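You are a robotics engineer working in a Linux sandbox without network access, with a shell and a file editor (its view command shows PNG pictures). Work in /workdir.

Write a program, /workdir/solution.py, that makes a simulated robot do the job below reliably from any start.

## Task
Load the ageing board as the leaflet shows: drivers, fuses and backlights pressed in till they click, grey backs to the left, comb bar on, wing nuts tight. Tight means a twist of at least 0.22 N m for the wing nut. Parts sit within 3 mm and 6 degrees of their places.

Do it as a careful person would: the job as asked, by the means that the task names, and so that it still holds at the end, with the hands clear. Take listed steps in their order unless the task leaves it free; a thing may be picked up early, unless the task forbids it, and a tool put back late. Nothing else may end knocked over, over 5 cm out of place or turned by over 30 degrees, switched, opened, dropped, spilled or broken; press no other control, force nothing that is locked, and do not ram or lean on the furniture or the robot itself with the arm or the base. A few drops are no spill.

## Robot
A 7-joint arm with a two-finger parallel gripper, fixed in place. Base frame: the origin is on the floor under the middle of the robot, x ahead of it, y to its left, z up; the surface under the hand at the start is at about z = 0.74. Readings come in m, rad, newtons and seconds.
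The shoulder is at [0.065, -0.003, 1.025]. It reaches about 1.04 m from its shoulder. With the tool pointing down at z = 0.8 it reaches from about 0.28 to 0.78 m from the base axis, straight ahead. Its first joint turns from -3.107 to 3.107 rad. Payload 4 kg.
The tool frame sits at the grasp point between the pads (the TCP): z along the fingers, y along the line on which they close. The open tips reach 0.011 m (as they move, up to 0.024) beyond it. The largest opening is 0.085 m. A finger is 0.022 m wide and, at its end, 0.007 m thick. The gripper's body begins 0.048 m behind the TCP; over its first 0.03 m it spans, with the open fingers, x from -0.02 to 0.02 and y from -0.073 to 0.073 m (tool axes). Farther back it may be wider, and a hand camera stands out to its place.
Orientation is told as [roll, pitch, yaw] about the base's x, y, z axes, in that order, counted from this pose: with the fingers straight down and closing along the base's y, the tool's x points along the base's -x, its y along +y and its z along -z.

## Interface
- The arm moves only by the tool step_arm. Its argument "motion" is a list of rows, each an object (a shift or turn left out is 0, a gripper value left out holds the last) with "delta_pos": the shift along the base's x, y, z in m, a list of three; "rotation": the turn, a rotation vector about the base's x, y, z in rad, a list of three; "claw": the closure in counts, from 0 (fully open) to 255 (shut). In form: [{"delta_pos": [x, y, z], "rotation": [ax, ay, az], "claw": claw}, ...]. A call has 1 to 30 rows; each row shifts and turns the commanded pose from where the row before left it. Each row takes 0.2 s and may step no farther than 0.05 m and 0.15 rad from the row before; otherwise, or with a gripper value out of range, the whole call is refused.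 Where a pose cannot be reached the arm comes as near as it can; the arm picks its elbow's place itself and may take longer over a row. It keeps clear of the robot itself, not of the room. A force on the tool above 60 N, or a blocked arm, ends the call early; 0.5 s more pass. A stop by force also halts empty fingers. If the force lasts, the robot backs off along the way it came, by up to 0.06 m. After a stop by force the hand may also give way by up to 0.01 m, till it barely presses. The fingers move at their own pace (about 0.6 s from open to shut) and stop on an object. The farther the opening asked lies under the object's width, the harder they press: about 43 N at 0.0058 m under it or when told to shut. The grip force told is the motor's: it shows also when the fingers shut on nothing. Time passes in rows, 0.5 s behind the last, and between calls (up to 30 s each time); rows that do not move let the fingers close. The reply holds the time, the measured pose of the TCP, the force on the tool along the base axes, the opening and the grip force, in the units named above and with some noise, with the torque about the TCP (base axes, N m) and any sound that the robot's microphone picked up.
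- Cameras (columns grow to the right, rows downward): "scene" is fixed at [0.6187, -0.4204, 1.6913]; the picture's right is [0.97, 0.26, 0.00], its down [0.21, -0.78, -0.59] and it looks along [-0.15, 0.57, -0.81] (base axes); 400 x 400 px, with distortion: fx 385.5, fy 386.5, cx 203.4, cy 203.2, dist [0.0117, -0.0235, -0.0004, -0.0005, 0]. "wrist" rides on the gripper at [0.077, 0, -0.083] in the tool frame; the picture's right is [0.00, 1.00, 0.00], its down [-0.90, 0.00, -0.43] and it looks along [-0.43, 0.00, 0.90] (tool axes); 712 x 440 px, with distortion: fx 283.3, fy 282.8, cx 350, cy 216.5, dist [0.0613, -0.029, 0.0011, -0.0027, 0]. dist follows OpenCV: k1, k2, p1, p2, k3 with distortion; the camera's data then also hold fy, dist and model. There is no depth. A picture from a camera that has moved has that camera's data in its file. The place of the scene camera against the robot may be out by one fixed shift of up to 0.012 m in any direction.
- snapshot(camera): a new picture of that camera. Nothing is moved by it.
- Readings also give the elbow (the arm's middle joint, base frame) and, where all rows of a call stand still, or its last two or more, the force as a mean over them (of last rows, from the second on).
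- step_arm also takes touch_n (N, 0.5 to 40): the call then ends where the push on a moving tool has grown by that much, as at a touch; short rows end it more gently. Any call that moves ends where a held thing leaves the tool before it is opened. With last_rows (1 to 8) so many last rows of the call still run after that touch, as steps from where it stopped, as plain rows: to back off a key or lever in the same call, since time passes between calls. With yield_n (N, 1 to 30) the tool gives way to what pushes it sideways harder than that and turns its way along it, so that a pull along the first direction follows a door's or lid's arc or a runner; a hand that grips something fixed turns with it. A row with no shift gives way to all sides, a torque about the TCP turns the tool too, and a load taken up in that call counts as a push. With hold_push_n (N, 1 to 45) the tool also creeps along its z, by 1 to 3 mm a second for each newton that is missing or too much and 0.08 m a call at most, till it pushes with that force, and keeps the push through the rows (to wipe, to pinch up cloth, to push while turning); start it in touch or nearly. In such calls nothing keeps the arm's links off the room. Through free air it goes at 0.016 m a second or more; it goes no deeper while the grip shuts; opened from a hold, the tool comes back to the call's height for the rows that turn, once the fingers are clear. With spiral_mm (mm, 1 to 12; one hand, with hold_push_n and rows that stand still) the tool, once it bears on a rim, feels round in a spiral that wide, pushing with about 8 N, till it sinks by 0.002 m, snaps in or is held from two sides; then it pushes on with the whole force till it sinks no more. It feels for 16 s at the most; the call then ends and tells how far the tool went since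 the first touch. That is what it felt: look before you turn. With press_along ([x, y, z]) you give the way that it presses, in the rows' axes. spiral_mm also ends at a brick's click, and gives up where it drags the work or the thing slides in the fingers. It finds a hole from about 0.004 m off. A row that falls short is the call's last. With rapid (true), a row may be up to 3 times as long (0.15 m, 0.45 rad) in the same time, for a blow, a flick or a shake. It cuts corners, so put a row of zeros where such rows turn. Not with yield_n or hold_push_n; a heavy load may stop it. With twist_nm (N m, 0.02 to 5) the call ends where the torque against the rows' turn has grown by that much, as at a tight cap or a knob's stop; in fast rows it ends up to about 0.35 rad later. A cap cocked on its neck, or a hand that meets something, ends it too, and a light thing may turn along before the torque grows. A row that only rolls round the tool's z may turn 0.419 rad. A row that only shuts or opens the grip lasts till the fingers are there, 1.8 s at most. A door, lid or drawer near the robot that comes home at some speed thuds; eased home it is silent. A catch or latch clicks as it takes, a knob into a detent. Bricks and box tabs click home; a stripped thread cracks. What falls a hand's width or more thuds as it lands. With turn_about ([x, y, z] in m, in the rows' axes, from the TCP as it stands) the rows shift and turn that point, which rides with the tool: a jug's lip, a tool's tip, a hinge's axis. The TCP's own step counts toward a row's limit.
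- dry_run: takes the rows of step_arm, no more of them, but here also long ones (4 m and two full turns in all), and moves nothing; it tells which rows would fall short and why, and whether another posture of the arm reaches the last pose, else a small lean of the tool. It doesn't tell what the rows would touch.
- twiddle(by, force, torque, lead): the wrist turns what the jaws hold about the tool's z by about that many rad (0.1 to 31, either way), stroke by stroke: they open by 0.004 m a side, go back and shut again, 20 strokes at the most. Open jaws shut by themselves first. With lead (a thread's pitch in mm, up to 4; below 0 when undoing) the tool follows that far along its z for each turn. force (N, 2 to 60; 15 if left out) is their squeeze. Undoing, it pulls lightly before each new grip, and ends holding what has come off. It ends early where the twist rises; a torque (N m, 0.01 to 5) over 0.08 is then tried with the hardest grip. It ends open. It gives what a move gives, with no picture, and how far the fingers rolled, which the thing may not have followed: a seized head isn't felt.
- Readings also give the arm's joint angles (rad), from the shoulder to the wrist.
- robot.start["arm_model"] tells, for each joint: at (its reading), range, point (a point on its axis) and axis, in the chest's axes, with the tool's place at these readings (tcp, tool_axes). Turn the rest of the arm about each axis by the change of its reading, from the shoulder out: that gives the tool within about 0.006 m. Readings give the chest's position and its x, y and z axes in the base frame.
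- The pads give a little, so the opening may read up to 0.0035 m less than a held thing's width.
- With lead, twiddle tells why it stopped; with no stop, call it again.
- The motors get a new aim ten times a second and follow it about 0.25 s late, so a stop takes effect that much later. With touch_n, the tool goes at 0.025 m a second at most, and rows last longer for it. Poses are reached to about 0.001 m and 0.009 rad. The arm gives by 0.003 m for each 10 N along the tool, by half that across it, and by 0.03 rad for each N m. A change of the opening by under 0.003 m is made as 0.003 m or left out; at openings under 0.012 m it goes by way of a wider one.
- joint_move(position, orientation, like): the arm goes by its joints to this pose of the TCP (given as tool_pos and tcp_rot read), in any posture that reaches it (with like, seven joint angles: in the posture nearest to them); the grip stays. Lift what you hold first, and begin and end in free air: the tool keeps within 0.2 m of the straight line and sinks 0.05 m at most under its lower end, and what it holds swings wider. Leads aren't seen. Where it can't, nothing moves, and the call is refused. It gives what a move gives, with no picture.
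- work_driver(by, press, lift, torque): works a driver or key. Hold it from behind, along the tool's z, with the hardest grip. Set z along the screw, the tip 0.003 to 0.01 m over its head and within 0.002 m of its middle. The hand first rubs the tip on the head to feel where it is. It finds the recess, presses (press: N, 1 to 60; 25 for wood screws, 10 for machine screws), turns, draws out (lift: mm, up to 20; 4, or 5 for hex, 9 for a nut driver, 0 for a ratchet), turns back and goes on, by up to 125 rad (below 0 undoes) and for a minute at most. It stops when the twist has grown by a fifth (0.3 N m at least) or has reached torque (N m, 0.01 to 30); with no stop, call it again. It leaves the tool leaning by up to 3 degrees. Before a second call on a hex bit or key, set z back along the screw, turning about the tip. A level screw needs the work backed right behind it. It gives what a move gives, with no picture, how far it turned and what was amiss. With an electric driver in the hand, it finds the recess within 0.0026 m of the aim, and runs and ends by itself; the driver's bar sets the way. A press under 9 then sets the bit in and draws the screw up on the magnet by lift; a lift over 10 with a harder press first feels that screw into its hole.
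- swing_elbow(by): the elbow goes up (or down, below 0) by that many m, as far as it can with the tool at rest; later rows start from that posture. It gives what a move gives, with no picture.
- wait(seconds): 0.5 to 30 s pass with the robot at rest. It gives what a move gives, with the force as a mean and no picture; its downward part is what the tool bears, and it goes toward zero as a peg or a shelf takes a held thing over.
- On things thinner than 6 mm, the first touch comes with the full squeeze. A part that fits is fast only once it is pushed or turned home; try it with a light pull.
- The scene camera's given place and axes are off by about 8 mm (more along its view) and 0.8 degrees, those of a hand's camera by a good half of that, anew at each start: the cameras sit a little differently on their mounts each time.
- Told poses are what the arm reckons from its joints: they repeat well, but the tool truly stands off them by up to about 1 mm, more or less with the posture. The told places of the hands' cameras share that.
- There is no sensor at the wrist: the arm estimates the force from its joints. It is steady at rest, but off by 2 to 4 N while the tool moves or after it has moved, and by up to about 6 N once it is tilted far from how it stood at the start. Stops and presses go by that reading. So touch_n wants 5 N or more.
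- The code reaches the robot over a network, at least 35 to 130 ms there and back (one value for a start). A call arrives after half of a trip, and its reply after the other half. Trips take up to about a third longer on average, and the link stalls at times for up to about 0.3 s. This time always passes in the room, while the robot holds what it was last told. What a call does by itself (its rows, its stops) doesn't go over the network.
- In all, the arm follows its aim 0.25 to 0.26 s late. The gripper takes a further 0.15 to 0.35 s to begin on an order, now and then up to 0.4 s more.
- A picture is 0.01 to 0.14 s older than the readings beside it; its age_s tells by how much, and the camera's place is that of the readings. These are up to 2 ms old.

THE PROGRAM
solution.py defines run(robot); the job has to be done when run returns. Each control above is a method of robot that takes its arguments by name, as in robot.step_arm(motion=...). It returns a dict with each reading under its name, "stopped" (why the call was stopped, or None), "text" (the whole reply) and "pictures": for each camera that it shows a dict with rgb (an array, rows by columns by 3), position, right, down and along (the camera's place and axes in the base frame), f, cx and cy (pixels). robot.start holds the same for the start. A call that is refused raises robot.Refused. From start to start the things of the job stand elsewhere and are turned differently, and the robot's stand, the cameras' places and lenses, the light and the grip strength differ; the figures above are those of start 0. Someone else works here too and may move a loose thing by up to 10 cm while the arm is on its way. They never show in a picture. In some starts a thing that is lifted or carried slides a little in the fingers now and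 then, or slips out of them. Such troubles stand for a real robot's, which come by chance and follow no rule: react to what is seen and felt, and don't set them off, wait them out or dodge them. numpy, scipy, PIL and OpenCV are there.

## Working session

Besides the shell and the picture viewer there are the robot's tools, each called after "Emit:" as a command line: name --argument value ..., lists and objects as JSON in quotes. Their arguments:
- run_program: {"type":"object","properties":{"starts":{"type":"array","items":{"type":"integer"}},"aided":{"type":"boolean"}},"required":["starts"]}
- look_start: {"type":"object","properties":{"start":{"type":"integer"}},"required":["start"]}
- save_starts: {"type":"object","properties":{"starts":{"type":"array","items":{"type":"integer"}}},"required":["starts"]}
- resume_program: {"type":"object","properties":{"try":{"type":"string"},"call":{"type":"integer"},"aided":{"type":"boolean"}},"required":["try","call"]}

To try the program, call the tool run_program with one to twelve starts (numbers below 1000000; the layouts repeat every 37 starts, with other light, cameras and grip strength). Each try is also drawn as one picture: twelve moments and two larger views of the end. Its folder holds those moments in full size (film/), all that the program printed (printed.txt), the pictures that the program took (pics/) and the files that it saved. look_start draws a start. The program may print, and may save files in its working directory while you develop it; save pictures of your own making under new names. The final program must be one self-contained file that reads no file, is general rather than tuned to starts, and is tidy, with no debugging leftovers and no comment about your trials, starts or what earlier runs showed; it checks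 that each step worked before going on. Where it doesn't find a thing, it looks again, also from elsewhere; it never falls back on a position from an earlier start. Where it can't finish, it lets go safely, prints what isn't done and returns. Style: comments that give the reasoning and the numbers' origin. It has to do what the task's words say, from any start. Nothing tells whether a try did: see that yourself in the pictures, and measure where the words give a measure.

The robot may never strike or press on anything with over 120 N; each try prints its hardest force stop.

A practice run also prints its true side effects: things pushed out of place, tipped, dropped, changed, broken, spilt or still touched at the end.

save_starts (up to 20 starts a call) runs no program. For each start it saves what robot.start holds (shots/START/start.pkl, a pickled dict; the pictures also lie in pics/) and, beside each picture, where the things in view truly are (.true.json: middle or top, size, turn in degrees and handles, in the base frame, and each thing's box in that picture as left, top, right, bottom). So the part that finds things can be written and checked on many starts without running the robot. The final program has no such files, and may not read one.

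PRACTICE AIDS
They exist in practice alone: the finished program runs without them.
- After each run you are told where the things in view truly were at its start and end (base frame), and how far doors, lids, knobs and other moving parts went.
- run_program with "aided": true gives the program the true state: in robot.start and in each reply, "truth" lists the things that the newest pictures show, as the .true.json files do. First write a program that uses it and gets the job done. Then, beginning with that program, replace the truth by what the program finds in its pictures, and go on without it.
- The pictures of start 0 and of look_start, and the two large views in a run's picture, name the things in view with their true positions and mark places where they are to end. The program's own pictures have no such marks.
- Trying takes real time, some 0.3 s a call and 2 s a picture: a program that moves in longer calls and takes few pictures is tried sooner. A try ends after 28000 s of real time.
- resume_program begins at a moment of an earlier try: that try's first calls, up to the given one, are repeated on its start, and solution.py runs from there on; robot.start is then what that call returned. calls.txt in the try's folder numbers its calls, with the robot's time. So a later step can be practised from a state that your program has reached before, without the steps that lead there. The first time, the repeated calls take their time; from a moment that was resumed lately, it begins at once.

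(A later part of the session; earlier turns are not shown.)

```bash
cd /workdir && cat src/30_arm.py src/50_bench.py
```

```text
# ---------------------------------------------------------------- the arm

TOOL_DOWN = np.diag([-1.0, 1.0, -1.0])      # the tool's axes at roll = pitch = yaw = 0
DOWN = [0.0, 0.0, -1.0]
FULL_OPEN = 0.0853
WRIST = 0.31                                # from the TCP back to where the wrist bends (arm_model)
CAMERA = np.array([0.077, 0.0, -0.083])     # the hand camera's place in the tool frame


def tip_reach(width):
    """How far the finger tips stand beyond the TCP. The fingers swing on 57.5 mm links, which
    gives the stated 11 mm when open and 24 mm when shut."""
    return np.sqrt(0.0575 ** 2 - (width / 2 - 0.0056) ** 2) - 0.033


@functools.lru_cache(maxsize=256)
def hand_boxes(width):
    """The hand in the tool frame, as measured by lowering it onto a stud: for each finger the pad, two
    steps of its backing and its link; then the knuckles, the gripper's body, the round wrist (two boxes
    crosswise), the hand camera and the arm's own camera housing."""
    y, tip, body = width / 2 / MM, tip_reach(width) / MM, 63 + 10 * (width / FULL_OPEN) ** 2
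    fingers = [box((-x, x), (s * (y + inner), s * (y + outer)), (tip - back, tip - front)) for s in (-1, 1)
               for x, inner, outer, front, back in ((11, 0, 7.5, 0, 39), (11, 3, 11.5, 6, 13), (13.5, 3, 15.5, 13, 39),
                                                    (16, 1, 33, 39, 59))]
    return Boxes.around(*fingers, centred(0, 0, 16, min(y + 42, body), (-50, tip - 59)),
                        centred(0, 0, 20, body, (-78, -48)),
                        centred(0, 0, 50, 36, (-360, -76)), centred(0, 0, 36, 50, (-360, -76)),
                        box((40, 105), (-28, 28), (-112, -57)), box((40, 86), (-45, 45), (-190, -135)))


# Of the hand's boxes: the fingers, all behind them, what the hand camera sees, and what may be lowest.
FINGERS, BEHIND, IN_VIEW, LOWEST = slice(8), slice(8, None), slice(10), [0, 4, 10, 12]


def hand_axes(side, lean=0.0):
    """Tool axes with the camera on the level side `side`; lean > 0 swings the fingers that way."""
    x = level(side)
    y = np.cross(-UP, x)
    return turn(y * lean) @ np.column_stack([x, y, -UP])


def tips_at(R, point):
    """The tool's pose with axes R that has the shut finger tips (22 by 15 mm) standing on the point.
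    If they lean, they stand on a corner."""
    return pose_with(R, UP * tip_reach(0), point + UP * (np.abs(R[2, :2]) @ mm(11, 7.5)))


def rising(tool):
    """The steepest way up that slides along the pads' faces."""
    return unit(UP - tool.y[2] * tool.y)


def backed(tool, distance):
    return tool.shifted(distance * rising(tool))


def stance(pose):
    """The yaw and lean of hand_axes that come nearest to the pose, and the turn left over."""
    side = level(np.cross(pose.y, -UP))
    lean = np.arctan2(pose.z @ side, -pose.z[2])
    return bearing(side), lean, hand_axes(side, lean).T @ pose.R


def sweep(a, b, bulge, step=0.03, swing=0.12):
    """Poses on the way from a to b. The wrist goes round the base on an arc, which bulges outwards by
    so much. The hand yaws the way round that keeps its camera from passing the robot's side, where
    the last joint ends."""
    ends = []
    for pose in (a, b):
        yaw, lean, rest = stance(pose)
        wrist = pose.p - WRIST * pose.z
        ends.append([span(wrist), bearing(wrist), pose.p[2], wrap(yaw - bearing(wrist)), lean,
                     *Rotation.from_matrix(rest).as_rotvec()])

    def poses(count):
        for k, (radius, out, z, yaw, lean, *rest) in enumerate(np.linspace(*ends, count + 1)):
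            R, radius = hand_axes(heading(out + yaw), lean) @ turn(rest), radius + bulge * np.sin(np.pi * k / count)
            yield Pose([*(radius * heading(out) + WRIST * R[:, 2])[:2], z], R)

    trial = list(poses(10))
    pace = max(max(np.linalg.norm(q.p - p.p) / step, np.linalg.norm(turn_between(p.R, q.R)) / swing)
               for p, q in zip(trial, trial[1:]))
    return list(poses(int(10 * pace) + 1))


class Kinematics:
    """The arm's joint angles with the elbow at its highest, where the third joint is at 0."""

    def __init__(self, start):
        chest = Pose(start["chest position"], np.array(start["chest axes"]).T)
        first, shoulder, _, elbow, _, wrist, _ = chest(start["arm_model"]["point"])
        self.shoulder = np.append(first[:2], shoulder[2])
        self.upper, self.lower = np.linalg.norm(elbow - shoulder), np.linalg.norm(wrist - elbow)

    def angles(self, p, R):
        """The seven angles for a tool pose, or for arrays of poses; NaN where the arm is too short."""
        x, y, z = np.moveaxis(p - WRIST * R[..., 2] - self.shoulder, -1, 0)
        bend = (x * x + y * y + z * z - self.upper ** 2 - self.lower ** 2) / (2 * self.upper * self.lower)
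        q1, q4 = np.arctan2(y, x), np.arccos(np.where(np.abs(bend) < 1, bend, np.nan))
        q2 = np.arctan2(np.hypot(x, y), z) - np.arctan2(self.lower * np.sin(q4), self.upper + self.lower * np.cos(q4))
        # The last three joints are the Euler angles of the tool in a frame whose z is the forearm.
        forearm = Rotation.from_euler("ZY", np.nan_to_num(np.stack([q1, q2 + q4], -1))).as_matrix()
        M = forearm.swapaxes(-1, -2) @ R
        return np.stack([q1, q2, 0 * q1, q4, -np.arctan2(M[..., 1, 2], M[..., 0, 2]),
                         np.arccos(np.clip(M[..., 2, 2], -1, 1)), np.arctan2(M[..., 2, 1], M[..., 2, 0])], -1)

    def strain(self, p, R):
        """Grows as the joints near their ends, and is infinite at them. A nearly straight elbow cannot
        follow small corrections, and a nearly straight wrist may flip over."""
        q = self.angles(p, R)[..., 3:]
        outside = np.abs(q - [1.475, 0, 1.1, 0]) - [0.775, 1.6, 0.6, 2.4]       # of the ranges that are easy
        strain = 0.05 * (q[..., 1] ** 2 + q[..., 3] ** 2) + np.maximum(outside, 0) @ [2, 2, 3, 2]
        return np.where((outside < [0.2, 0.5, 0.25, 0.5]).all(-1), strain, np.inf)

    def forearm(self, tool):
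        """A box round the arm from the elbow to the wrist."""
        q = self.angles(tool.p, tool.R)
        frame = Pose(tool.p - WRIST * tool.z, turn(UP * q[0]) @ turn(EY * (q[1] + q[3])))
        return Boxes.around(box((-50, 50), (-50, 50), (-self.lower / MM, 0))).at(frame)


class Arm:
    """Moves by poses instead of rows, and keeps the last readings, the sounds heard and the twists felt.

    The arm follows its commanded pose with a dead band of 1 mm and 0.009 rad. Rows are counted
    from that commanded pose, so it is tracked here as `aim`; counting from the measured pose
    would add the dead band twice.
    """

    STILL = {"delta_pos": [0.0, 0.0, 0.0]}
    GIVE, SWAY = 0.46 * MM, 0.15 * MM       # the arm yields upwards and outwards by this for each newton of a push

    def __init__(self, robot):
        self.robot, self.reply = robot, robot.start
        self.kinematics = Kinematics(robot.start)
        self.aim, self.sounds, self.twists = self.pose, "", []

    @property
    def pose(self):
        return Pose(self.reply["tool_pos"],
                    Rotation.from_euler("xyz", self.reply["tcp_rot"]).as_matrix() @ TOOL_DOWN)

    @property
    def width(self):
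        return self.reply["width"]

    @property
    def force(self):
        return np.array(self.reply.get("mean force", self.reply["contact_force"]))

    @property
    def joints(self):
        return np.array(self.reply["joint angles"])

    def call(self, name, **arguments):
        try:
            self.reply = getattr(self.robot, name)(**arguments)
        except self.robot.Refused as refusal:
            raise Trouble(f"{name} was refused: {refusal}") from None
        self.sounds += str(self.reply.get("heard", ""))
        self.twists.append(self.reply["wrist_torque"][2])
        return self.reply["stopped"]

    def rows(self, rows, **options):
        """Runs rows in as many calls as they need. Returns why it stopped early, or None."""
        for k in range(0, len(rows), 30):
            for row in rows[k:k + 30]:
                self.aim = self.aim.nudged(row.get("delta_pos", [0.0] * 3) + row.get("rotation", [0.0] * 3))
            stopped = self.call("step_arm", motion=rows[k:k + 30], **options)
            if "out of reach" in self.reply["text"]:
                self.aim = self.pose
                raise Trouble("the arm does not reach")
            if stopped:
                return stopped
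        return None

    def path(self, poses, step=0.048, swing=0.148):
        """Rows from the commanded pose through the given poses in straight lines."""
        rows, last = [], self.aim
        for pose in poses:
            shift, rotation = pose.p - last.p, turn_between(last.R, pose.R)
            n = int(max(np.linalg.norm(shift) / step, np.linalg.norm(rotation) / swing)) + 1
            rows += [{"delta_pos": (shift / n).tolist(), "rotation": (rotation / n).tolist()}] * n
            last = pose
        return rows

    def move(self, *poses, step=0.048, opening=None):
        """A move through free air."""
        rows = self.path(poses, step) + [self.STILL] * 3       # the arm takes a second to settle
        if opening is not None:
            rows[0] = dict(rows[0], claw=self.claw(opening))
        stopped = self.rows(rows)
        off = np.concatenate([self.pose.p - self.aim.p, turn_between(self.aim.R, self.pose.R)])
        if stopped:
            self.aim = self.pose
            raise Trouble(f"a move was stopped: {stopped}")
        # Beyond the dead band the commanded pose is not where it was thought to be.
        if np.linalg.norm(off[:3]) > 2.5 * MM or np.linalg.norm(off[3:]) > 0.025:
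            self.aim = self.pose
        else:
            self.aim = self.aim.nudged(0.2 * off)

    def climb(self, z):
        """Goes straight up to the height z, or as far as the joints and the robot's own body let it."""
        with contextlib.suppress(Trouble):
            self.move(self.aim.raised(max(0, z - self.aim.p[2])))

    def lower(self, z, touch, way=UP):
        """Goes down along the line `way` to the height z, or till it meets `touch` newtons. Returns by
        how much it stayed above z."""
        def level_with(height):
            return self.aim.shifted(way * (height - self.aim.p[2]) / way[2])

        if self.rows(self.path([level_with(z)], 4 * MM), touch_n=touch):
            self.aim = level_with(self.pose.p[2])
        return self.pose.p[2] - z

    def press(self, force, rows=(STILL,) * 5, **options):
        """Pushes straight down through the rows. Returns why it stopped early, or None.
        A spiral leaves the aim where the tool is."""
        stopped = self.rows(list(rows), hold_push_n=force, press_along=DOWN, **options)
        base = self.pose if options else self.aim
        self.aim = base.raised(self.pose.p[2] - self.GIVE * self.force[2] - base.p[2])
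        return stopped

    @staticmethod
    def roll_rows(angle, pace):
        n = int(abs(angle) / pace) + 1
        return [{"rotation": [0.0, 0.0, angle / n]}] * n

    def roll(self, angle, pace=0.14, **options):
        """Turns about the upright by `pace` rad a row. Returns why it stopped early, or None."""
        stopped = self.rows(self.roll_rows(angle, pace), **options)
        if stopped:
            self.aim = self.pose
        return stopped

    def push(self, force):
        """Brings the downward push to `force`. Unlike a press it does not follow a thing that gives way,
        and it makes up for the sway, which would jam a part in its socket."""
        shift = (self.force[2] - force) * (self.GIVE * UP + self.SWAY * level(self.aim.p))
        self.rows(self.path([self.aim.shifted(shift)], 4 * MM) + [self.STILL] * 3)

    def ease_off(self):
        """Takes the push away without pulling. Up to 4 N may be the reading's own error."""
        for _ in range(3):
            if self.force[2] > 4:
                self.push(2)

    def raise_elbow(self):
        """Rows let the elbow drift sideways, and in the end the wrist's joints run out of travel."""
        if abs(self.joints[2]) > 0.45 and self.joints[1] > 0.2:
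            self.call("swing_elbow", by=0.3)

    @property
    def twisted(self):
        """Whether the wrist has flipped over, which turns its first and last joints by half a turn."""
        return np.abs(self.joints - self.kinematics.angles(self.aim.p, self.aim.R))[4:].max() > 2

    def joint_move(self, pose, like):
        angles = Rotation.from_matrix(pose.R @ TOOL_DOWN).as_euler("xyz")
        self.call("joint_move", position=pose.p.tolist(), orientation=angles.tolist(), like=list(map(float, like)))
        self.aim = self.pose

    @staticmethod
    def claw(opening):
        return int(np.clip(round((FULL_OPEN - opening) * 3000), 0, 255))    # 3 counts to the mm

    def grip(self, opening):
        self.rows([{"claw": self.claw(opening)}, self.STILL])


# ---------------------------------------------------------------- what is where

# Colours after balancing a picture so that the table top shows as TABLE_COLOUR.
TABLE_COLOUR, BROWN, PRINT_GREEN = np.array([[46, 100, 88], [128, 104, 82], [50, 118, 72]], float)
PAINTS = {"white": (1, 1, 1), "green": (0.48, 1, 0.48), "orange": (1, 0.6, 0.16),
          "purple": (0.62, 0.36, 1), "blue": (0.25, 0.45, 1)}


def colour_scores(rgb):
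    """How near each colour is in hue to each of PAINTS, as cosines."""
    rgb = np.asarray(rgb) / (np.linalg.norm(rgb, axis=-1, keepdims=True) + 1e-6)
    return rgb @ np.array([unit(paint) for paint in PAINTS.values()]).T


def lamp_colour(rgb):
    return COLOURS[colour_scores(rgb)[:3].argmax()]


def colours_at(views, points, screens):
    """For each view the colours of the points; NaN where it does not show them."""
    colours = []
    for view in views:
        px = view.pixels(points)
        shown = view.sees(px) & ~blocked(view.pose.p, points, (view.hand + screens).planes())
        colours.append(np.where(shown[:, None], view.sample(px[None], view.rgb)[0], np.nan))
    return np.array(colours)


def colour_at(views, points, screens=Boxes.around()):
    """The median colour of some points over the views that show them; black if none does."""
    colours = colours_at(views, points, screens)
    seen = colours[~np.isnan(colours[..., 0])]
    return np.median(seen, axis=0) if len(seen) else np.zeros(3)


def centred_bar(views, pose, screens):
    """The bar's long edges fit as well at any place along it, and either way up. So its pose is turned
    top side up, and slid to where it covers the most that is blue and the least that is not."""
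    pose, xs = pose @ BAR.flips[int(pose.z[2] < 0)], np.arange(-400, 401)
    colours = colours_at(views, pose(mm(*[(x, y, 7) for y in (-7, 7) for x in xs])), screens).reshape(-1, len(xs), 3)
    blue, shown = colour_scores(colours).argmax(-1) == list(PAINTS).index("blue"), ~np.isnan(colours[..., 0])
    cover = np.convolve((2 * blue - shown).sum(0), np.abs(xs) * MM < BAR.radius, "same")
    return pose.shifted(pose.x * xs[np.argmax(cover - 0.1 * np.abs(xs))] * MM)
< truncated lines 318-439 >
            pose, share = fit_pose(views, model, guess.raised(self.table + z * MM - guess.p[2]),
                                   (15, 15, 0.5), (0.05, 0.05, 4), reaches, spacing=6)
            setattr(self, name, pose)
            shares.append(share)
        return min(shares) > 0.1

    def calibrate(self, views, height_error):
        """Fits the board's pose together with the true seat of the camera on the hand, which is
        some 5 mm and half a degree from the told one. Returns that correction."""
        def place(x, k):
            # Moving the camera comes to the same as moving the board the other way.
            return views[k].pose @ (views[k].told @ Pose().nudged(x[:6])).inv() @ self.board.nudged(x[6:])

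        sigma = [*mm(6, 6, 6), 0.01, 0.01, 0.01, *mm(10, 10, height_error), 0.002, 0.002, 0.03]
        x, share = fit(views, BOARD.model, place, sigma, (12, 10, 8, 6, 4, 3, 2, 2), spacing=6)
        if share < 0.5:
            raise Trouble("the board does not look the same from all sides")
        self.board, mount = self.board.nudged(x[6:]), Pose().nudged(x[:6])
        self.table = self.board.p[2] - BOARD_HEIGHT * MM
        for view in views:
            view.pose = view.told @ mount
        return mount

    def take_stock(self, views):
        """Reads the zones' colours, and lists the parts. Those in holders are placed by their holders."""
        stripes = [colour_scores(colour_at(views, self.board(mm(*[(x + d, -9.1, 0) for d in (-20, 0, 20)]))))
                   for x in ZONES]
        order = max(itertools.permutations(range(3)), key=lambda o: sum(s[k] for s, k in zip(stripes, o)))
        self.zone_colours = [COLOURS[k] for k in order]
        self.parts = [Part(FUSE, "purple", self.plate @ pose) for pose in FUSE_SEATS]
        self.parts += [Part(TUBE, "white", self.plate @ pose) for pose in TUBE_SEATS]
        cards = [Part(CARD, None, self.rack @ pose) for pose in CARD_SEATS]
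        screens = Boxes.join(CARD.boxes.at(card.pose) for card in cards)
        for card in cards:
            # The front is more colourful than the grey back, or, if it is white, half as bright again.
            faces = [colour_at(views, card.pose(mm(*[(x, y, 70) for x in (-8, 0, 8)])), screens) for y in (-2, 2)]
            front = np.argmax([face.max() + np.ptp(face) for face in faces])
            card.colour, card.pose = lamp_colour(faces[front]), card.pose @ EITHER_WAY[front]
        self.parts += cards + [Part(BAR, "blue")] + [Part(DRIVER, colour) for colour in COLOURS[::-1]]
        self.parts += [Part(NUT, "white") for _ in STUDS]

    # The room that things take up.

    def inland(self, points):
        """How far inside the table's edge each point lies."""
        return -(points[..., :2] @ self.rim.equations[:, :2].T + self.rim.equations[:, 2]).max(-1)

    def tops(self):
        """The boxes that parts can lie on."""
        return Boxes.join([PLATE.base.at(self.plate), RACK.base.at(self.rack), BOARD.base.at(self.board)])

    def height_under(self, points):
        """The height of the table, plate or board under each point."""
        heights, tops = np.full(len(points), self.table), self.tops()
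        for k, pose in enumerate((self.plate, self.rack, self.board)):
            heights[tops[[k]].grown(UP).holds(points)] = pose.p[2]
        return heights

    def under(self, point):
        return np.append(point[:2], self.height_under(point[None]))

    def laid_flat(self, kind, pose):
        """The pose with the part flat on the top under it, if it is within 6 degrees and 4 mm of that."""
        face = np.rint(pose.R[2] * 0.503)       # the part's axis that is within 6 degrees of upright
        if face.any() and (face[2] < 1 or not kind.clicks):
            flat = kind.resting(turn(turn_onto(pose.R @ face, UP)) @ pose.R, self.under(pose(kind.middle)))
            if np.linalg.norm(flat(kind.middle) - pose(kind.middle)) < 4 * MM:
                return flat
        return None

    def placed(self, *but):
        """The boxes of the parts whose places are known, but for some."""
        return Boxes.join(p.kind.boxes.at(p.pose) for p in self.parts if p.pose and p not in but)

    def known(self, *but):
        """The boxes of everything recognised that stands on the tops, but for some parts."""
        return Boxes.join([BOARD.fittings.at(self.board), PLATE.fittings.at(self.plate), RACK.fittings.at(self.rack),
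                           LEAFLET_BOXES.at(self.leaflet), self.placed(*but)])

    def layer(self, height):
        """A box over the whole table, so many mm high."""
        return Boxes.around(box((-2000, 2000), (-2000, 2000), (-50, height))).at(flat_pose(UP * self.table))

    def obstacles(self, *but, margin=1.5 * MM):
        """What the hand must keep out of. A speck counts as 16 mm high, like a lying nut."""
        if self.leaflet is None:
            return self.layer(280)      # until the leaflet is found, it may be anywhere
        low = self.specks[self.specks[:, 2] < self.table + 0.01]        # those on the board are mostly glare
        specks = Boxes(low + 8 * MM * UP, np.tile(np.eye(3), (len(low), 1, 1)), np.tile(mm(1, 1, 8), (len(low), 1)))
        return (self.layer(0) + self.tops()).grown(0.3 * MM) + (self.known(*but) + specks).grown(margin)

    # Finding loose things.

    def strangeness(self, view, px, covers):
        """For a table of pixels: how far the view's colour there is from that of the bare top in any
        light (NaN where `covers` are in the way), that colour, and whether the top is the board's print."""
        top = np.zeros_like(view.filled)
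        view.paint(top, [np.insert(self.rim.points[self.rim.vertices], 2, self.table, axis=1)], 1)
        view.paint(top, self.tops().corners()[:2], 2, rim=4)
        view.paint(top, self.tops().corners()[2:], 0)
        view.paint(top, [self.board(PRINT)], 3)
        view.paint(top, (covers + view.hand).corners(), 0)
        top = view.sample(px, top * view.filled, cv2.INTER_NEAREST)
        rgb = view.sample(px, view.rgb)
        off = [np.linalg.norm(rgb - np.clip(rgb @ bare / (bare @ bare), 0, 1.35)[..., None] * bare, axis=2)
               for bare in (TABLE_COLOUR, BROWN, PRINT_GREEN)]       # shadows darken without limit
        # An edge of a brown plate shows a mixture of the two colours.
        return np.choose(top, [np.nan, *off, np.abs(rgb @ unit(np.cross(TABLE_COLOUR, BROWN)))]), rgb, top == 3

    def evidence(self, view, part):
        """A picture of the evidence for the part: 1 where its colour shows and no known thing accounts for
        that, -1 where a bare top shows, and in between where the part could be behind something."""
        image, px = np.full(view.shape, -1, np.float32), np.dstack(np.indices(view.shape)[::-1])
        view.paint(image, self.known().corners(), -0.3, rim=-0.3)
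        for colour in sorted(part.colours, key="white".__ne__):
            covers = [p.kind.boxes.at(p.pose) for p in self.parts if p.pose and colour in p.colours]
            covers += [Boxes.around(s).at(self.board) for s, c in zip(STRIPES, self.zone_colours) if c == colour]
            covers += [BOARD.fittings[len(SOCKETS):].at(self.board)] * (colour == "white")
            off, rgb, _ = self.strangeness(view, px, Boxes.join(covers + [LEAFLET_BOXES.at(self.leaflet)]))
            image[np.isnan(off) & (image < 0)] = 0
            # Glare turns a colour towards white, so each colour but white is given a lead.
            scores = colour_scores(rgb) + 0.03 * (np.array(list(PAINTS)) == colour) * (colour != "white")
            image[(off > self.STRANGE) & (scores.argmax(-1) == list(PAINTS).index(colour))] = 1
        return cv2.GaussianBlur(image, (0, 0), 1)

    def support(self, views, images, part, pose):
        """The mean evidence on the part's body in this pose, over what the views would show of it.
        It is -1 for a pose that is sunk into a top or into another part, or hangs in the air."""
        kind, known, corners = part.kind, self.known(part).near(pose.p, 0.2), pose(part.kind.corners)
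        clearance, boxes = (corners[:, 2] - self.table).min(), kind.boxes.at(pose)
        if (clearance < -3.5 * MM or self.tops().grown(-3.5 * MM).holds(corners).any()
                or boxes.grown(-4 * MM).meets(self.placed(part).grown(-4 * MM))
                or clearance > 3 * MM and not boxes.grown(3 * MM).meets(known + self.tops())):
            return -1.0
        points, total, count = pose(kind.skin), 0.0, 1.0
        for view, image in zip(views, images):
            px = view.pixels(points)
            weights = kind.showing(kind.normals @ pose.R.T, unit(view.pose.p - pose.p)) * view.sees(px)
            weights *= ~blocked(view.pose.p, points, (view.hand + known).planes())
            total, count = total + weights @ view.sample(px[None], image)[0], count + weights.sum()
        return total / count

    def glimpses(self, views, images, part, point):
        """Groups of spots in the room round the point that show the part's colour in all the views."""
        spots = (grid(flat_pose([*point[:2], self.table]), 0.12, 0.12, 3 * MM).reshape(-1, 1, 3)
                 + np.arange(0, 0.12, 3 * MM)[:, None] * UP)
        odds = np.mean([view.sample(view.pixels(spots), image) for view, image in zip(views, images)], axis=0)
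        odds *= (odds > 0.5) & (self.inland(spots) > 0) & (spots[..., 2] >= self.height_under(spots[:, 0])[:, None])
        if np.count_nonzero(odds) < 4:
            return []
        spots = np.random.default_rng(0).choice(spots.reshape(-1, 3), 1000, p=(odds ** 6).ravel() / (odds ** 6).sum())
        return [group for group in groups(spots, part.kind.radius + 3 * MM) if len(group) > 10]

    @staticmethod
    def tumbled(views, images, kind, spots):
        """Poses at any tilt, best first, in which the part's body covers the most evidence in all views.
        Each starts with some point of it on one of the spots, and climbs from there by random steps."""
        def covered(p, R):
            points, normals = p[:, None] + (kind.skin - kind.middle) @ R.swapaxes(1, 2), kind.normals @ R.swapaxes(1, 2)
            return sum((kind.showing(normals, unit(view.pose.p - spots[0]))
                        * view.sample(view.pixels(points), image)).sum(1) for view, image in zip(views, images))

        chance = np.random.default_rng(0)
        R = Rotation.from_quat(chance.normal(size=(160, 4))).as_matrix()
        p = chance.choice(spots, len(R)) - np.einsum("nij,nj->ni", R, chance.choice(kind.skin, len(R)) - kind.middle)
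        score = covered(p, R)
        for scale in np.geomspace(1, 0.05, 200):
            step = scale * chance.normal(size=(len(p), 6)) * chance.random((len(p), 1))
            q, S = p + 0.4 * kind.radius * step[:, :3], Rotation.from_rotvec(step[:, 3:]).as_matrix() @ R
            new = covered(q, S)
            gain = new > score
            p[gain], R[gain], score[gain] = q[gain], S[gain], new[gain]
        return [pose_with(R[k], kind.middle, p[k]) for k in np.argsort(-score)]

    def map_specks(self, views, frame, half_x, half_y):
        """Renews the specks in a rectangle. Glare wanders from view to view and things do not,
        so a cell holds something only if it looks strange in over two thirds of the views of it."""
        points = grid(frame, half_x, half_y, self.CELL)
        points[..., 2] = self.height_under(points.reshape(-1, 3)).reshape(points.shape[:2])
        covers = self.known() + Boxes.around(*STRIPES).at(self.board)
        off, rgb, on_print = map(np.array, zip(*(self.strangeness(view, view.pixels(points + 7 * MM * UP), covers)
                                                 for view in views)))
        off[on_print != (points[..., 2] > self.table + 15 * MM)] = np.nan
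        count = (~np.isnan(off)).sum(0)
        seen = (count >= 2) & (self.inland(points) > 0)
        pick = np.argsort(off, axis=0)[(count // 3,) + tuple(np.indices(count.shape))]       # NaN sorts last
        off = np.where(seen, np.take_along_axis(off, pick[None], 0)[0], 0).astype(np.float32)
        # What glare is left is wider than any part.
        strange = cv2.morphologyEx(off, cv2.MORPH_TOPHAT, disc(48 * MM / self.CELL)) > self.STRANGE
        rows, cols = (2 * k for k in np.nonzero(strange[::2, ::2]))
        cells = np.rint((frame.inv()(self.specks)[:, :2] + [half_x, half_y]) / self.CELL).astype(int)
        within = ((cells >= 0) & (cells < seen.shape[::-1])).all(1)
        self.keep_specks(~(within & seen[cells[:, 1] * within, cells[:, 0] * within]))
        self.specks = np.vstack([self.specks, points[rows, cols]])
        self.speck_colours = np.append(self.speck_colours, colour_scores(rgb[pick[rows, cols], rows, cols]).argmax(1))

    def keep_specks(self, which):
        self.specks, self.speck_colours = self.specks[which], self.speck_colours[which]

    def enter(self, part, pose):
        """Notes where a part is. The specks on it and in a 7 mm fringe of blur are explained by it."""
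        part.pose, part.measured = pose, True
        self.keep_specks(~part.kind.boxes.at(pose).grown(7 * MM).holds(self.specks + 7 * MM * UP))

    def heaps(self, part):
        """Groups of specks that have the part's colour and are no wider than it, the fullest first."""
        specks = self.specks[np.isin(self.speck_colours, [list(PAINTS).index(c) for c in part.colours])]
        return [heap for heap in groups(specks, part.kind.radius + 3 * MM) if len(heap) >= 3]

    def empty_holders(self, part):
        """The poses in which the part could stand in a holder."""
        poses = {FUSE: [self.plate @ pose for pose in FUSE_SEATS],
                 CARD: [self.rack @ pose @ side for pose in CARD_SEATS for side in EITHER_WAY]}
        others = self.placed(part).grown(2 * MM)
        return [pose for pose in poses.get(part.kind, ())
                if not any(part.kind.boxes.at(pose.raised(height)).meets(others) for height in (0, 0.012, 0.024))]

    def free_spots(self, part, goal, ample=0.06):
        """Seven places on the bare table with `ample` room round them, near the part's way to the goal and where
        the arm moves most freely, 0.58 m from its base."""
        points = grid(flat_pose(UP * self.table), 0.8, 0.8, 0.02).reshape(-1, 3)
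        points = points[(np.abs(span(points) - 0.58) < 0.2) & (self.inland(points) > part.kind.radius + 0.05)]
        room = np.minimum((self.known(part) + self.tops()).distance(points),
                          span(points[:, None] - self.specks).min(1, initial=1)) - part.kind.radius
        worth = (np.minimum(room, ample) - 0.15 * np.abs(span(points) - 0.58)
                 - 0.04 * (span(points - part.middle) + span(points - goal)))
        spots = []
        for k in np.argsort(-worth):
            if room[k] > 0.012 and len(spots) < 7 and all(span(points[k] - spot) > 0.09 for spot in spots):
                spots.append(points[k])
        return spots
```

```bash
cd /workdir && cat exp/dev.py exp/t52.py; cat mk.sh rs.sh; sed -n 1,200p src/10_geom.py
```

```text
import pickle,glob,sys,time
for f in sorted(glob.glob('/workdir/src/*.py')): exec(compile(open(f).read(),f,'exec'))
np.set_printoptions(suppress=True,linewidth=170,precision=3)
@functools.lru_cache(None)
def loadlog(run): return pickle.load(open(f'/workdir/runs/{run}/log.pkl','rb'))
def rpose(r): return Pose(r['tool_pos'],Rotation.from_euler('xyz',r['tcp_rot']).as_matrix()@TOOL_DOWN)
def mkview(l,gain=1,mount=Pose()): return View(l[1],hand_boxes(l[2]['width'])[IN_VIEW].at(rpose(l[2])),gain,mount)
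def draw(view,model,pose,s=2,crop=None,col=(0,0,255),im=None,screens=Boxes.around(),mid=None):
    if im is None: im=cv2.resize(np.clip(view.rgb[:,:,::-1],0,255).astype('u1'),None,fx=s,fy=s,interpolation=cv2.INTER_CUBIC)
    pts,*_=model.outline(view,pose,screens,1.0)
    for p in view.pixels(pose(pts)):
        q=np.rint((p+0.5)*s-0.5).astype(int)
        if 0<=q[0]<im.shape[1] and 0<=q[1]<im.shape[0]: im[q[1],q[0]]=col
    if crop:
        c=(view.pixels(pose(model.start.mean(0) if mid is None else mid))*s).astype(int); im=cv2.copyMakeBorder(im,crop,crop,crop,crop,0)
        c=np.clip(c,0,[im.shape[1]-2*crop,im.shape[0]-2*crop]); im=im[c[1]:c[1]+2*crop,c[0]:c[0]+2*crop]
    return im
def montage(ims,cols,out='/workdir/v/a.png'):
    ims=[cv2.cvtColor(i,cv2.COLOR_GRAY2BGR) if i.ndim==2 else i for i in ims]
    h=max(i.shape[0] for i in ims); w=max(i.shape[1] for i in ims)
    ims=[cv2.copyMakeBorder(i,0,h-i.shape[0],0,w-i.shape[1],0) for i in ims]
    cols=min(cols,len(ims))
    while len(ims)%cols: ims.append(np.zeros_like(ims[0]))
    cv2.imwrite(out,np.vstack([np.hstack(ims[i:i+cols]) for i in range(0,len(ims),cols)]))
def pp(P): return '%s %s'%(np.round(P.p*1e3,1),np.round(Rotation.from_matrix(P.R).as_euler('ZYX',degrees=True),1))
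import warnings; warnings.filterwarnings('ignore',message='Gimbal')
import json
from PIL import Image
KINDS={k.name:k for k in (DRIVER,FUSE,CARD,TUBE,BAR,NUT)}
def _ps(o): return None if o is None else Pose(o[1],o[2])
def entry(run,n):
    return [e for e in loadlog(run) if e['n']<=n][-1]
@functools.lru_cache(None)
def _pics(run): return [(f[:-5],json.load(open(f))) for f in sorted(glob.glob(f'/workdir/runs/{run}/pics/*_wrist.json'),key=lambda f:int(f.split('/')[-1].split('_')[0]))[1:]]
def picture(run,n):
    L=loadlog(run); k=[e['n'] for e in L].index(n); P=_pics(run)
    f,d=P[k] if len(P)==len(L) else min(P,key=lambda p:np.linalg.norm(p[1]['position']-_ps(L[k]['tool'])(CAMERA)))
    assert np.linalg.norm(d['position']-_ps(L[k]['tool'])(CAMERA))<0.003
    return dict(d,rgb=np.array(Image.open(f+'.png').convert('RGB')))
def view_of(run,e,mount=None):
    if isinstance(e,int): e=entry(run,e)
    v=View(picture(run,e['n']),hand_boxes(e['width'])[IN_VIEW].at(_ps(e['tool'])),e['gain'],mount or _ps(e['mount'])); v.n=e['n']; v.truth=e['truth']; return v
class FakeRobot:
    class Refused(Exception): pass
    def __init__(s,k=0): s.start=pickle.load(open(f'/workdir/shots/{k}/start.pkl','rb'))
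def _rim(r):
    if r is None or hasattr(r,'equations'): return r
    if r.shape[1]==2: return ConvexHull(r)
    P=np.array([np.linalg.solve([a[:2],c[:2]],[-a[2],-c[2]]) for a,c in itertools.combinations(r,2) if abs(np.linalg.det([a[:2],c[:2]]))>1e-9])
    return ConvexHull(P[(P@r[:,:2].T+r[:,2]).max(1)<1e-7])
def state(run,n):
    e=entry(run,n); j=Job(FakeRobot()); b=j.bench
    b.board,b.plate,b.rack,b.leaflet=map(_ps,e['fix']); b.table=e['table']; b.rim=_rim(e['rim']); b.zone_colours=e['zones']
    b.specks,b.speck_colours=e['specks'][0].astype(float),e['specks'][1].astype(int)
    for name,col,pose,fit_ in e['parts']:
        p=Part(KINDS[name],col,_ps(pose)); p.fitted=fit_; b.parts.append(p)
    t=_ps(e['tool']); j.arm.aim=t; j.arm.reply=dict(j.arm.reply,tool_pos=t.p,tcp_rot=Rotation.from_matrix(t.R@TOOL_DOWN).as_euler('xyz'),width=e['width'])
    j.eyes.mount=_ps(e['mount'])
    if e['held']: j.held=_ps(e['held'][1])
    return j
def bgr(v,s=1): return cv2.resize(np.clip(v.rgb[:,:,::-1],0,255).astype('u1'),None,fx=s,fy=s,interpolation=cv2.INTER_AREA if s<1 else cv2.INTER_CUBIC)
exec(open('/workdir/exp/cases.py').read())
# t52.py run:n ... : plan and top view for a case
quiet=1
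exec(open('/workdir/exp/t36.py').read())
ims=[]
for a in sys.argv[1:]:
    j,p,slot=case(a); b=j.bench; HOME[0]=b.board@slot.pose; P=Planner(j.mover,p,HOME[0])
    G=list(grasps_of(p.kind,p.pose,b.under(p.middle)[2],p.kind.grips+p.kind.spare_grips,SHIFTS))
    print(a,p.kind.name,pp(p.pose),'z',p.pose.z,'spots',[(s[:2]*1e3).round() for s in P.spots],len(G),collections.Counter(why(P,g,p.pose) for g in G).most_common(5),show(P.plan(0),p))
    for g in sorted((g for g in G if P.works(g,p.pose)),key=lambda g:g.cost)[:14]:
        t=p.pose@g.hand; print('   cost %.1f w %.1f d %.1f yaw %.0f lean %.0f'%(g.cost,g.width*1e3,g.depth*1e3,wrap(stance(t)[0]-bearing(t.p))/DEG,stance(t)[1]/DEG),'ang to axis %.0f'%(np.arccos(-g.hand.z[2])/DEG))
    ims.append(topview(j,p,0.3,1200))
montage(ims,2)
#!/bin/sh
# mk.sh [extra files]: development build with logging
cd /workdir && cat src/*.py exp/dbg.py "$@" > solution.py && python -m pyflakes solution.py 2>/dev/null | head; python -m py_compile solution.py
#!/bin/sh
# rs.sh RUN N [x,y,z of the lost part] [extra files]: build for resuming
cd /workdir; r=$1; n=$2; l=$3; shift; shift; shift
echo "RES=('$r',$n${l:+,($l)})" > exp/_res.py; ./mk.sh exp/_res.py exp/resume.py "$@"
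"""Loads the ageing board in the leaflet's order: three drivers, three fuses and nine backlights are
pressed in till they click, two spacer tubes and the comb bar go over the studs, and two wing nuts
are screwed down tight.

Everything is found with the hand camera, by fitting models of known size to the edges in its
pictures (View, Model, Bench, Eyes). Each part is looked at again just before it is taken, once more
in the hand, and after it is let go. Planner chooses the grasps, Mover the ways, and Job checks each
step by touch, sound and sight; after a trouble it frees the hand, finds the part again and starts
afresh. Lengths are in m and angles in rad, unless they are marked as mm or degrees.
"""

import bisect
import contextlib
import functools
import itertools
from collections import namedtuple

import cv2
import numpy as np
from scipy.ndimage import maximum_filter1d
from scipy.spatial import ConvexHull
from scipy.spatial.transform import Rotation

MM = 1e-3
DEG = np.pi / 180
EX, EY, UP = np.eye(3)


class Trouble(Exception):
    """A step did not come out as it should."""


TROUBLES = (Trouble, IndexError, ValueError, cv2.error)     # an odd picture can also upset the arithmetic


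# ---------------------------------------------------------------- geometry

def turn(vector):
    """The rotation matrix of a rotation vector."""
    return cv2.Rodrigues(np.asarray(vector, float))[0]


def turn_between(a, b):
    """The rotation vector (base axes) that takes orientation a to orientation b."""
    return Rotation.from_matrix(b @ a.T).as_rotvec()


def turn_onto(a, b):
    """The smallest rotation vector that takes direction a to direction b."""
    across = np.cross(a, b)
    return unit(across) * np.arctan2(np.linalg.norm(across), a @ b)


def unit(v):
    return np.asarray(v, float) / (np.linalg.norm(v) + 1e-12)


def level(v):
    """The horizontal unit vector under v."""
    return unit([v[0], v[1], 0.0])


def heading(angle):
    return np.array([np.cos(angle), np.sin(angle), 0.0])


def bearing(v):
    return float(np.arctan2(v[1], v[0]))


def span(v):
    """The horizontal length of v, or of each row of v."""
    return np.linalg.norm(np.asarray(v)[..., :2], axis=-1)


def wrap(angle):
    return (angle + np.pi) % (2 * np.pi) - np.pi


def mm(*lengths):
    return np.array(lengths, float) * MM


class Pose:
    """A rigid frame: origin p and axes R (columns). pose(x) maps points out of the frame."""

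    def __init__(self, p=(0, 0, 0), R=np.eye(3)):
        self.p, self.R = np.array(p, float), np.array(R, float)
        self.x, self.y, self.z = self.R.T

    def __call__(self, points):
        return np.asarray(points, float) @ self.R.T + self.p

    def __matmul__(self, other):
        return Pose(self(other.p), self.R @ other.R)

    def inv(self):
        return Pose(-self.R.T @ self.p, self.R.T)

    def shifted(self, d):
        return Pose(self.p + d, self.R)

    def raised(self, height):
        return self.shifted(UP * height)

    def nudged(self, x):
        """Shifted by x[:3] and turned by x[3:6] about its origin, both in the outer axes."""
        return Pose(self.p + x[:3], turn(x[3:6]) @ self.R)

    def turned(self, vector, about):
        R = turn(vector)
        return Pose(about + R @ (self.p - about), R @ self.R)

    @property
    def tilt(self):
        return np.arccos(np.clip(self.z[2], -1, 1))


def flat_pose(p, yaw=0.0):
    return Pose(p, turn(UP * yaw))


def pose_with(R, local, point):
    """The pose with axes R whose own point `local` lies at `point`."""
    return Pose(point - R @ local, R)


def box(xs, ys, zs):
    """The corners of a box whose limits are given in mm."""
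    return mm(*itertools.product(xs, ys, zs))


def centred(x, y, half_x, half_y, zs):
    return box((x - half_x, x + half_x), (y - half_y, y + half_y), zs)


def rod(x, y, zs, radius):
    """The corners of an upright 24-sided prism that stands for a cylinder (mm)."""
    return mm(*[(x + radius * np.cos(a), y + radius * np.sin(a), z) for z in zs for a in np.arange(24) * np.pi / 12])


class Boxes:
    """Oriented boxes, as arrays of their middles, axes and half sizes."""

    def __init__(self, p, R, half):
        self.p, self.R, self.half = p, R, half

    @staticmethod
    def around(*solids):
        """One box along the frame's axes round each list of corners."""
        low, high = (np.array([f(s, axis=0) for s in solids]).reshape(-1, 3) for f in (np.min, np.max))
        return Boxes((low + high) / 2, np.tile(np.eye(3), (len(solids), 1, 1)), (high - low) / 2)

    @staticmethod
    def join(sets):
        sets = [Boxes.around(), *sets]
        return Boxes(*(np.concatenate([getattr(s, name) for s in sets]) for name in ("p", "R", "half")))

    def __add__(self, other):
        return Boxes.join([self, other])

    def __getitem__(self, index):
        return Boxes(self.p[index], self.R[index], self.half[index])

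    def at(self, pose):
        return Boxes(pose(self.p), pose.R @ self.R, self.half)

    def grown(self, margin):
        return Boxes(self.p, self.R, np.maximum(self.half + margin, 0))

    def extent(self):
        """Half sizes along the outer axes."""
        return np.einsum("nij,nj->ni", np.abs(self.R), self.half)

    def corners(self):
        signs = np.array(list(itertools.product((-1, 1), repeat=3)))
        return self.p[:, None] + np.einsum("nij,nkj->nki", self.R, signs * self.half[:, None])

    def planes(self):
        """For each box six rows (normal, offset); inside, normal . point + offset < 0 for all."""
        normals = np.concatenate([self.R, -self.R], axis=2).transpose(0, 2, 1)
        offsets = -np.einsum("nki,ni->nk", normals, self.p) - np.tile(self.half, 2)
        return list(np.concatenate([normals, offsets[..., None]], axis=2))

    def distance(self, points):
        """From each point to the nearest box; 0 inside one."""
        local = np.einsum("nij,mni->mnj", self.R, points[:, None] - self.p)
        return np.linalg.norm(np.maximum(np.abs(local) - self.half, 0), axis=2).min(1, initial=np.inf)

    def holds(self, points):
        return self.distance(points) == 0

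    def near(self, point, radius):
        return self[(np.abs(self.p - point) < self.extent() + radius).all(1)]

    def meets(self, other):
        """Whether any two boxes of the two sets overlap (separating axis test)."""
        i, j = np.nonzero((np.abs(self.p[:, None] - other.p) < self.extent()[:, None] + other.extent()).all(2))
        A, B = self.R[i].transpose(0, 2, 1), other.R[j].transpose(0, 2, 1)
        axes = np.concatenate([A, B, np.cross(A[:, :, None], B[:, None]).reshape(-1, 9, 3)], axis=1)
```

```bash
cd /workdir && cat exp/cases.py exp/t36.py exp/resume.py; cat exp/dbg.py
```

```text
import re
def cases(runs,what):
    out=[]
    for run in runs:
        col=None
        for l in open(f'/workdir/runs/{run}/log.txt'):
            if l.startswith('=='): col='purple' if 'fuse' in l else 'blue' if 'comb' in l else next((c for c in COLOURS if c in l),'white'); kind=next(k for k in KINDS.values() if k.name in l); done=False
            if l.startswith('  seat') and 'True' in l: done=True
            m=re.match(r'  %s #(\d+)'%what,l)
            if m and not done: out.append((run,int(m[1]),kind,col))
    return out
def tdiff(v,kind,pose):
    W={'driver':'driver','fuse':'fuse','backlight':'backlight','spacer tube':'tube','comb bar':'comb','wing nut':'nut'}
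    ts=[t for t in (v.truth or []) if W[kind.name] in t['name']]
    if not ts: return None,None
    t=min(ts,key=lambda t:np.linalg.norm(np.array(t['centre'])-pose(kind.middle)))
    d=(np.array(t['centre'])-pose(kind.middle))*1e3
    return (d,t) if np.linalg.norm(d)<25 else (None,None)
def crop(v,p,r=45,s=4):
    c=(v.pixels(np.asarray(p))).astype(int); im=cv2.copyMakeBorder(bgr(v),r,r,r,r,0); c=np.clip(c,0,[711,439])
    return cv2.resize(im[c[1]:c[1]+2*r,c[0]:c[0]+2*r],None,fx=s,fy=s,interpolation=cv2.INTER_CUBIC)
def runs_of(*nums): return sorted(d.split('/')[-1] for n in nums for d in glob.glob('/workdir/runs/%03d_start*'%n))
# t36.py run:n ... : why there is no plan (first NOPLAN at or after picture n)
__name__='x'
import os
exec(open('/workdir/exp/np.py').read()); exec(open('/workdir/exp/t26.py').read().split("exec(open('/workdir/exp/dev.py').read())")[1].split("if __name__")[0])
def case(a):
    run,n=a.split(':'); run=run.replace('s','_start'); n=int(n); k=None
    for l in open(f'/workdir/runs/{run}/log.txt'):
        m=re.match(r'    #(\d+) picture',l)
        if m: k=int(m[1])
        if l.startswith('== '): slot=l[3:].strip()
        if l.startswith('  ENTER') and k>=n: break
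    ns=[e['n'] for e in loadlog(run) if e['n']>=k]
    return scene(run,k,slot,parse_pose(l))
if 'quiet' not in globals():
  ims=[]
  for a in sys.argv[1:]:
    j,p,slot=case(a); b=j.bench; HOME[0]=b.board@slot.pose; P=Planner(j.mover,p,HOME[0])
    G=list(grasps_of(p.kind,p.pose,b.under(p.middle)[2],p.kind.grips+p.kind.spare_grips,SHIFTS))
    t=time.time(); d=P.topple() or P.shove(); t=time.time()-t
    print(a,p.kind.name,pp(p.pose),'spots',len(P.spots),'holders',len(b.empty_holders(p)),len(G),collections.Counter(why(P,g,p.pose) for g in G).most_common(5),show(P.plan(0),p),d and ((d[1]*1e3).round(),round(stance(d[0])[1]/DEG)),'%.0fs'%t)
    im=topview(j,p,float(os.environ.get("W",0.15)),float(os.environ.get("S",1100)),d and p.kind.boxes.at(p.pose.shifted(d[1]))+hand_boxes(MM)[[0,4,9]].at(d[0])); cv2.putText(im,a,(5,20),0,0.5,(0,0,255),1); ims.append(im)
  montage(ims,4)
# resume harness: RES=(run, picture number) must be defined before this file
def _ps(o): return None if o is None else Pose(o[1],o[2])
_K=Kinematics(pickle.load(open('/workdir/shots/%d/start.pkl'%(int(RES[0].split('start')[1])%37),'rb')))
Kinematics.__init__=lambda s,x:s.__dict__.update(_K.__dict__)
def _survey(self):
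    e=[e for e in pickle.load(open(f'/workdir/runs/{RES[0]}/log.pkl','rb')) if e['n']<=RES[1]][-1]; b=self.bench
    b.board,b.plate,b.rack,b.leaflet=map(_ps,e['fix']); b.table=e['table']; b.rim=ConvexHull(e['rim']); b.zone_colours=e['zones']
    b.specks,b.speck_colours=e['specks'][0].astype(float),e['specks'][1].astype(int)
    KINDS={k.name:k for k in (DRIVER,FUSE,CARD,TUBE,BAR,NUT)}
    for name,col,pose,f in e['parts']:
        p=Part(KINDS[name],col,_ps(pose)); p.fitted=f; p.measured=f or p.kind in (DRIVER,BAR,NUT); b.parts.append(p)
        if p.pose is None and len(RES)>2: p.likely=pose_with(np.eye(3),p.kind.middle,mm(*RES[2]))
    self.mount=_ps(e['mount']); self.gain=e['gain']
    note('== white driver')
Eyes.survey=_survey
_ldr=Job.load
def _ldr2(self,slot):
    if any(p.fitted and p.kind is slot.kind and span(p.pose.p-(self.bench.board@slot.pose).p)<0.01 for p in self.bench.parts):
        self.undone.remove(slot.name); return True
    return _ldr(self,slot)
Job.load=_ldr2


# ---- development logging (not part of the final program)
import pickle, time, traceback
np.set_printoptions(suppress=True, precision=2, linewidth=200)
_F=open('log.txt','w'); LOG=[]; _N=[0]; _T0=time.process_time(); JOB=[None]
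def note(*a):
    _F.write(' '.join(map(str,a))+'\n'); _F.flush()
def pp(P): return 'None' if P is None else '%s %s'%(np.round(P.p*1e3,1),np.round(Rotation.from_matrix(P.R).as_euler('ZYX',degrees=True),1))
import warnings; warnings.filterwarnings('ignore',message='Gimbal')
def _st(o):
    if isinstance(o,Pose): return ('Pose',o.p,o.R)
    return o
_call=Arm.call
def _dbg(self,name,**a):
    s=_call(self,name,**a); r=self.reply; _N[0]+=1
    if name=='swing_elbow': note('    #%d swing q=%s'%(_N[0],self.joints)); return s
    known=('mean force','time_s','tool_pos','tcp_rot','contact_force','wrist_torque','width','grasp_force','joint angles','elbow','chest','joints allow')
    extra=[l[:200] for l in r['text'].split('\n') if not l.startswith(known+('stops so far',))]
    extra=[('touch' if 'changed by as much as was asked' in l else l) for l in extra]
    e=(self.pose.p-self.aim.p)*1e3; er=turn_between(self.aim.R,self.pose.R)/DEG
    note('    #%d %s%s t=%.0f p=%s e=%s er=%s F=%s Tz=%s w=%.1f'%(_N[0],len(a['motion']) if 'motion' in a else name,{k:v for k,v in a.items() if k not in('motion','position','orientation','like','press_along')} or '',r['time_s'],np.round(np.array(r['tool_pos'])*1e3,1),e.round(1),er.round(1),self.force,r['wrist_torque'][2],r['width']*1e3),extra or '')
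    return s
Arm.call=_dbg
class _Rob:
    def __init__(s,r): s._r=r
    def __getattr__(s,k): return getattr(s._r,k)
    def snapshot(s,**k):
        r=s._r.snapshot(**k); _N[0]+=1; s.truth=r.get('truth'); return r
_shoot=Eyes.shoot
def _sh(self):
    v=_shoot(self); v.n=_N[0]; v.truth=self.arm.robot.truth
    b=self.bench; j=JOB[0]
    LOG.append(dict(n=v.n,gain=self.gain,mount=_st(self.mount),tool=_st(self.arm.pose),width=self.arm.width,truth=v.truth,q=self.arm.reply['joint angles'],
        fix=[_st(x) for x in (b.board,b.plate,b.rack,b.leaflet)],table=b.table,rim=b.rim and b.rim.points[b.rim.vertices],zones=b.zone_colours,specks=(b.specks.astype('f4'),b.speck_colours.astype('i1')),
        parts=[(p.kind.name,p.colour,_st(p.pose),p.fitted) for p in b.parts],held=(j.part.kind.name,_st(j.held)) if j.part else None))
    note('    #%d picture'%v.n)
    return v
Eyes.shoot=_sh
WORD={'driver':'driver','fuse':'fuse','backlight':'backlight','spacer tube':'tube','comb bar':'comb','wing nut':'nut'}
def vs(view,kind,pose):
    ts=[t for t in (view.truth or []) if WORD[kind.name] in t['name']]
    if not ts or pose is None: return ''
    t=min(ts,key=lambda t:np.linalg.norm(np.array(t['centre'])-pose(kind.middle)))
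    return 'TRUTH %s d=%s tilt %s/%.0f yaw %s'%(t['name'][IN_VIEW],((np.array(t['centre'])-pose(kind.middle))*1e3).round(1),t['tilt'],pose.tilt/DEG,t['yaw'])
def _wrap(cls,name,after=None,before=None):
    f=getattr(cls,name)
    def g(*a,**k):
        if before: note(before(*a,**k))
        t=time.process_time()
        try: r=f(*a,**k)
        except Trouble as e:
            note('  !! %s.%s: %r'%(cls.__name__,name,e)); raise
        if after: note(after(r,*a,**k),'(%.1fs)'%(time.process_time()-t))
        return r
    setattr(cls,name,g)
_wrap(Bench,'calibrate',lambda r,s,v,h:'CAL mount %s board %s'%(pp(r),pp(s.board)))
_wrap(Eyes,'survey',lambda r,s:'SURVEY %s specks %d cards %s'%([pp(s.bench.board.inv()@x) for x in (s.bench.plate,s.bench.rack,s.bench.leaflet)],len(s.bench.specks),[p.colour[0]+('' if p.pose.y@s.bench.board.x<0 else '!') for p in s.bench.parts if p.kind is CARD]))
_wrap(Eyes,'match',lambda r,s,v,im,p,g,h=():'  match #%d %s %s g=%d n=%d score %.2f %s %s'%(v[0].n,p.colour,p.kind.name,len(g),len(h),r[0],pp(r[1]),vs(v[-1],p.kind,r[1])))
_wrap(Eyes,'examine',before=lambda s,p,pt,*a,**k:'  examine for %s %s at %s'%(p.colour,p.kind.name,(pt*1e3).round()))
_wrap(Eyes,'refit',lambda r,s,v,p,*a,**k:'  refit #%d %s share %.2f moved %s rot %s %s'%(v.n,p.kind.name,r[1],((r[0](p.kind.middle)-p.middle)*1e3).round(1),(turn_between(p.pose.R,r[0].R)/DEG).round(1),vs(v,p.kind,r[0])))
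_wrap(Eyes,'board_near',lambda r,s,v,slot,l:'  board_near #%d d=%s'%(v.n,(((r@slot.pose).p-(s.bench.board@slot.pose).p)*1e3).round(1)))
_wrap(Eyes,'in_hand',lambda r,s,v,k,h,f,pr=False:'  in_hand #%d foot d(tool)=%s rot %s share %s %s'%(v.n,((r.p-h.p)*1e3).round(1),(turn_between(h.R,r.R)/DEG).round(1),'%.2f/%.2f'%(_SH[0],max(_SH)) if _SH else '',vs(v,k,s.arm.pose@r)),before=lambda *a:_SH.clear() or '    #in')
_SH=[]; _fp=fit_pose
def fit_pose(*a,**k):
    r=_fp(*a,**k); _SH.append(r[1]); return r
def _plan(r,s,ch):
    if r is None: return '  plan NONE %s'%pp(s.part.pose)
    g,end=r; ish=np.allclose(end.p,s.home.p); a=s.part.pose@g.hand; b=end@g.hand
    return '  plan %s w=%.0f/%.0f d=%.1f yaw %.0f lean %.0f roll %.0f -> %s yaw %.0f lean %.0f at %s tilt %.0f'%(s.kind.name,g.width*1e3,g.opening*1e3,g.depth*1e3,wrap(stance(a)[0]-bearing(a.p))/DEG,stance(a)[1]/DEG,np.arcsin(a.y[2])/DEG,'HOME' if ish else 'stage',wrap(stance(b)[0]-bearing(b.p))/DEG,stance(b)[1]/DEG,(end.p*1e3).round(),end.tilt/DEG)
_wrap(Planner,'plan',_plan)
_wrap(Job,'load',before=lambda s,slot:'== %s'%slot.name)
_wrap(Job,'pick'); _wrap(Job,'insert'); _wrap(Job,'secure'); _wrap(Mover,'go')
_wrap(Job,'line_up',lambda r,s,*a:'  line_up tool home %s'%(r.p*1e3).round(1))
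for _m in ('plug','slide_on','start_thread'): _wrap(Job,_m,lambda r,s,tool,slot:'  seat %s %s d=%s'%(slot.name,r,((s.arm.pose.p-tool.p)*1e3).round(1)))
_init=Job.__init__
def _ji(self,robot):
    _init(self,_Rob(robot)); JOB[0]=self
Job.__init__=_ji
_run=run
def run(robot):
    try: _run(robot)
    except Exception:
        note(traceback.format_exc()); print(traceback.format_exc()[-200:])
    note('END cpu %.0f'%(time.process_time()-_T0))
    pickle.dump(LOG,open('log.pkl','wb'))
_wrap(Eyes,'feel_board',lambda r,s:'FEEL %s %.1f'%(r,s.bench.board.p[2]*1e3))
_wrap(Job,'recover',lambda r,s,p:'  recovered likely %s'%pp(p.likely))
_wrap(Job,'set_down')
_wrap(Job,'tighten',lambda r,s:'  tighten %s'%r)
_wrap(Job,'push_home',lambda r,s,p:'  push_home %s'%s.clicked())
_wrap(Job,'load',lambda r,s,slot:'  loaded' if r else 'FAILED %s'%slot.name)
_wrap(Planner,'shove',lambda r,s:'  drag '+str(r and (pp(r[0]),(r[1]*1e3).round())))
_wrap(Job,'shove')
_wrap(Bench,'enter',lambda r,s,p,pose:'  ENTER %s %s %s'%(p.colour,p.kind.name,pp(pose)))
_wrap(Arm,'push',lambda r,s,f:'  push %d F=%s %s'%(f,s.force,'CLICK' if 'snap' in s.sounds else ''))
_print=print
def print(*a):
    note('PRINT',*a)
    if not a[0].startswith('At the'): _print(*a)
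_wrap(Mover,'touch',lambda r,s,*a:'  touch %.1f'%(r*1e3))
_wrap(Mover,'unwind',before=lambda s:'  UNWIND %s'%s.arm.joints)
_wrap(Job,'sink',lambda r,s,tool,*a:'  sink %s d=%s'%(r,((s.arm.pose.p-tool.p)*1e3).round(1)))
def _tb(name):
    f=getattr(Job,name)
    def g(s):
        try: return f(s)
        except Trouble: raise
        except Exception: note('CRASH',traceback.format_exc()); raise
    setattr(Job,name,g)
for _m in ('work','put_back','withdraw'): _tb(_m)
_wrap(Planner,'blocker',lambda r,s:'  blocker %s'%(r and pp(r.pose)))
_wrap(Job,'put_aside',lambda r,s,t:'  put_aside %s %s'%(r,pp(t.pose)))
```

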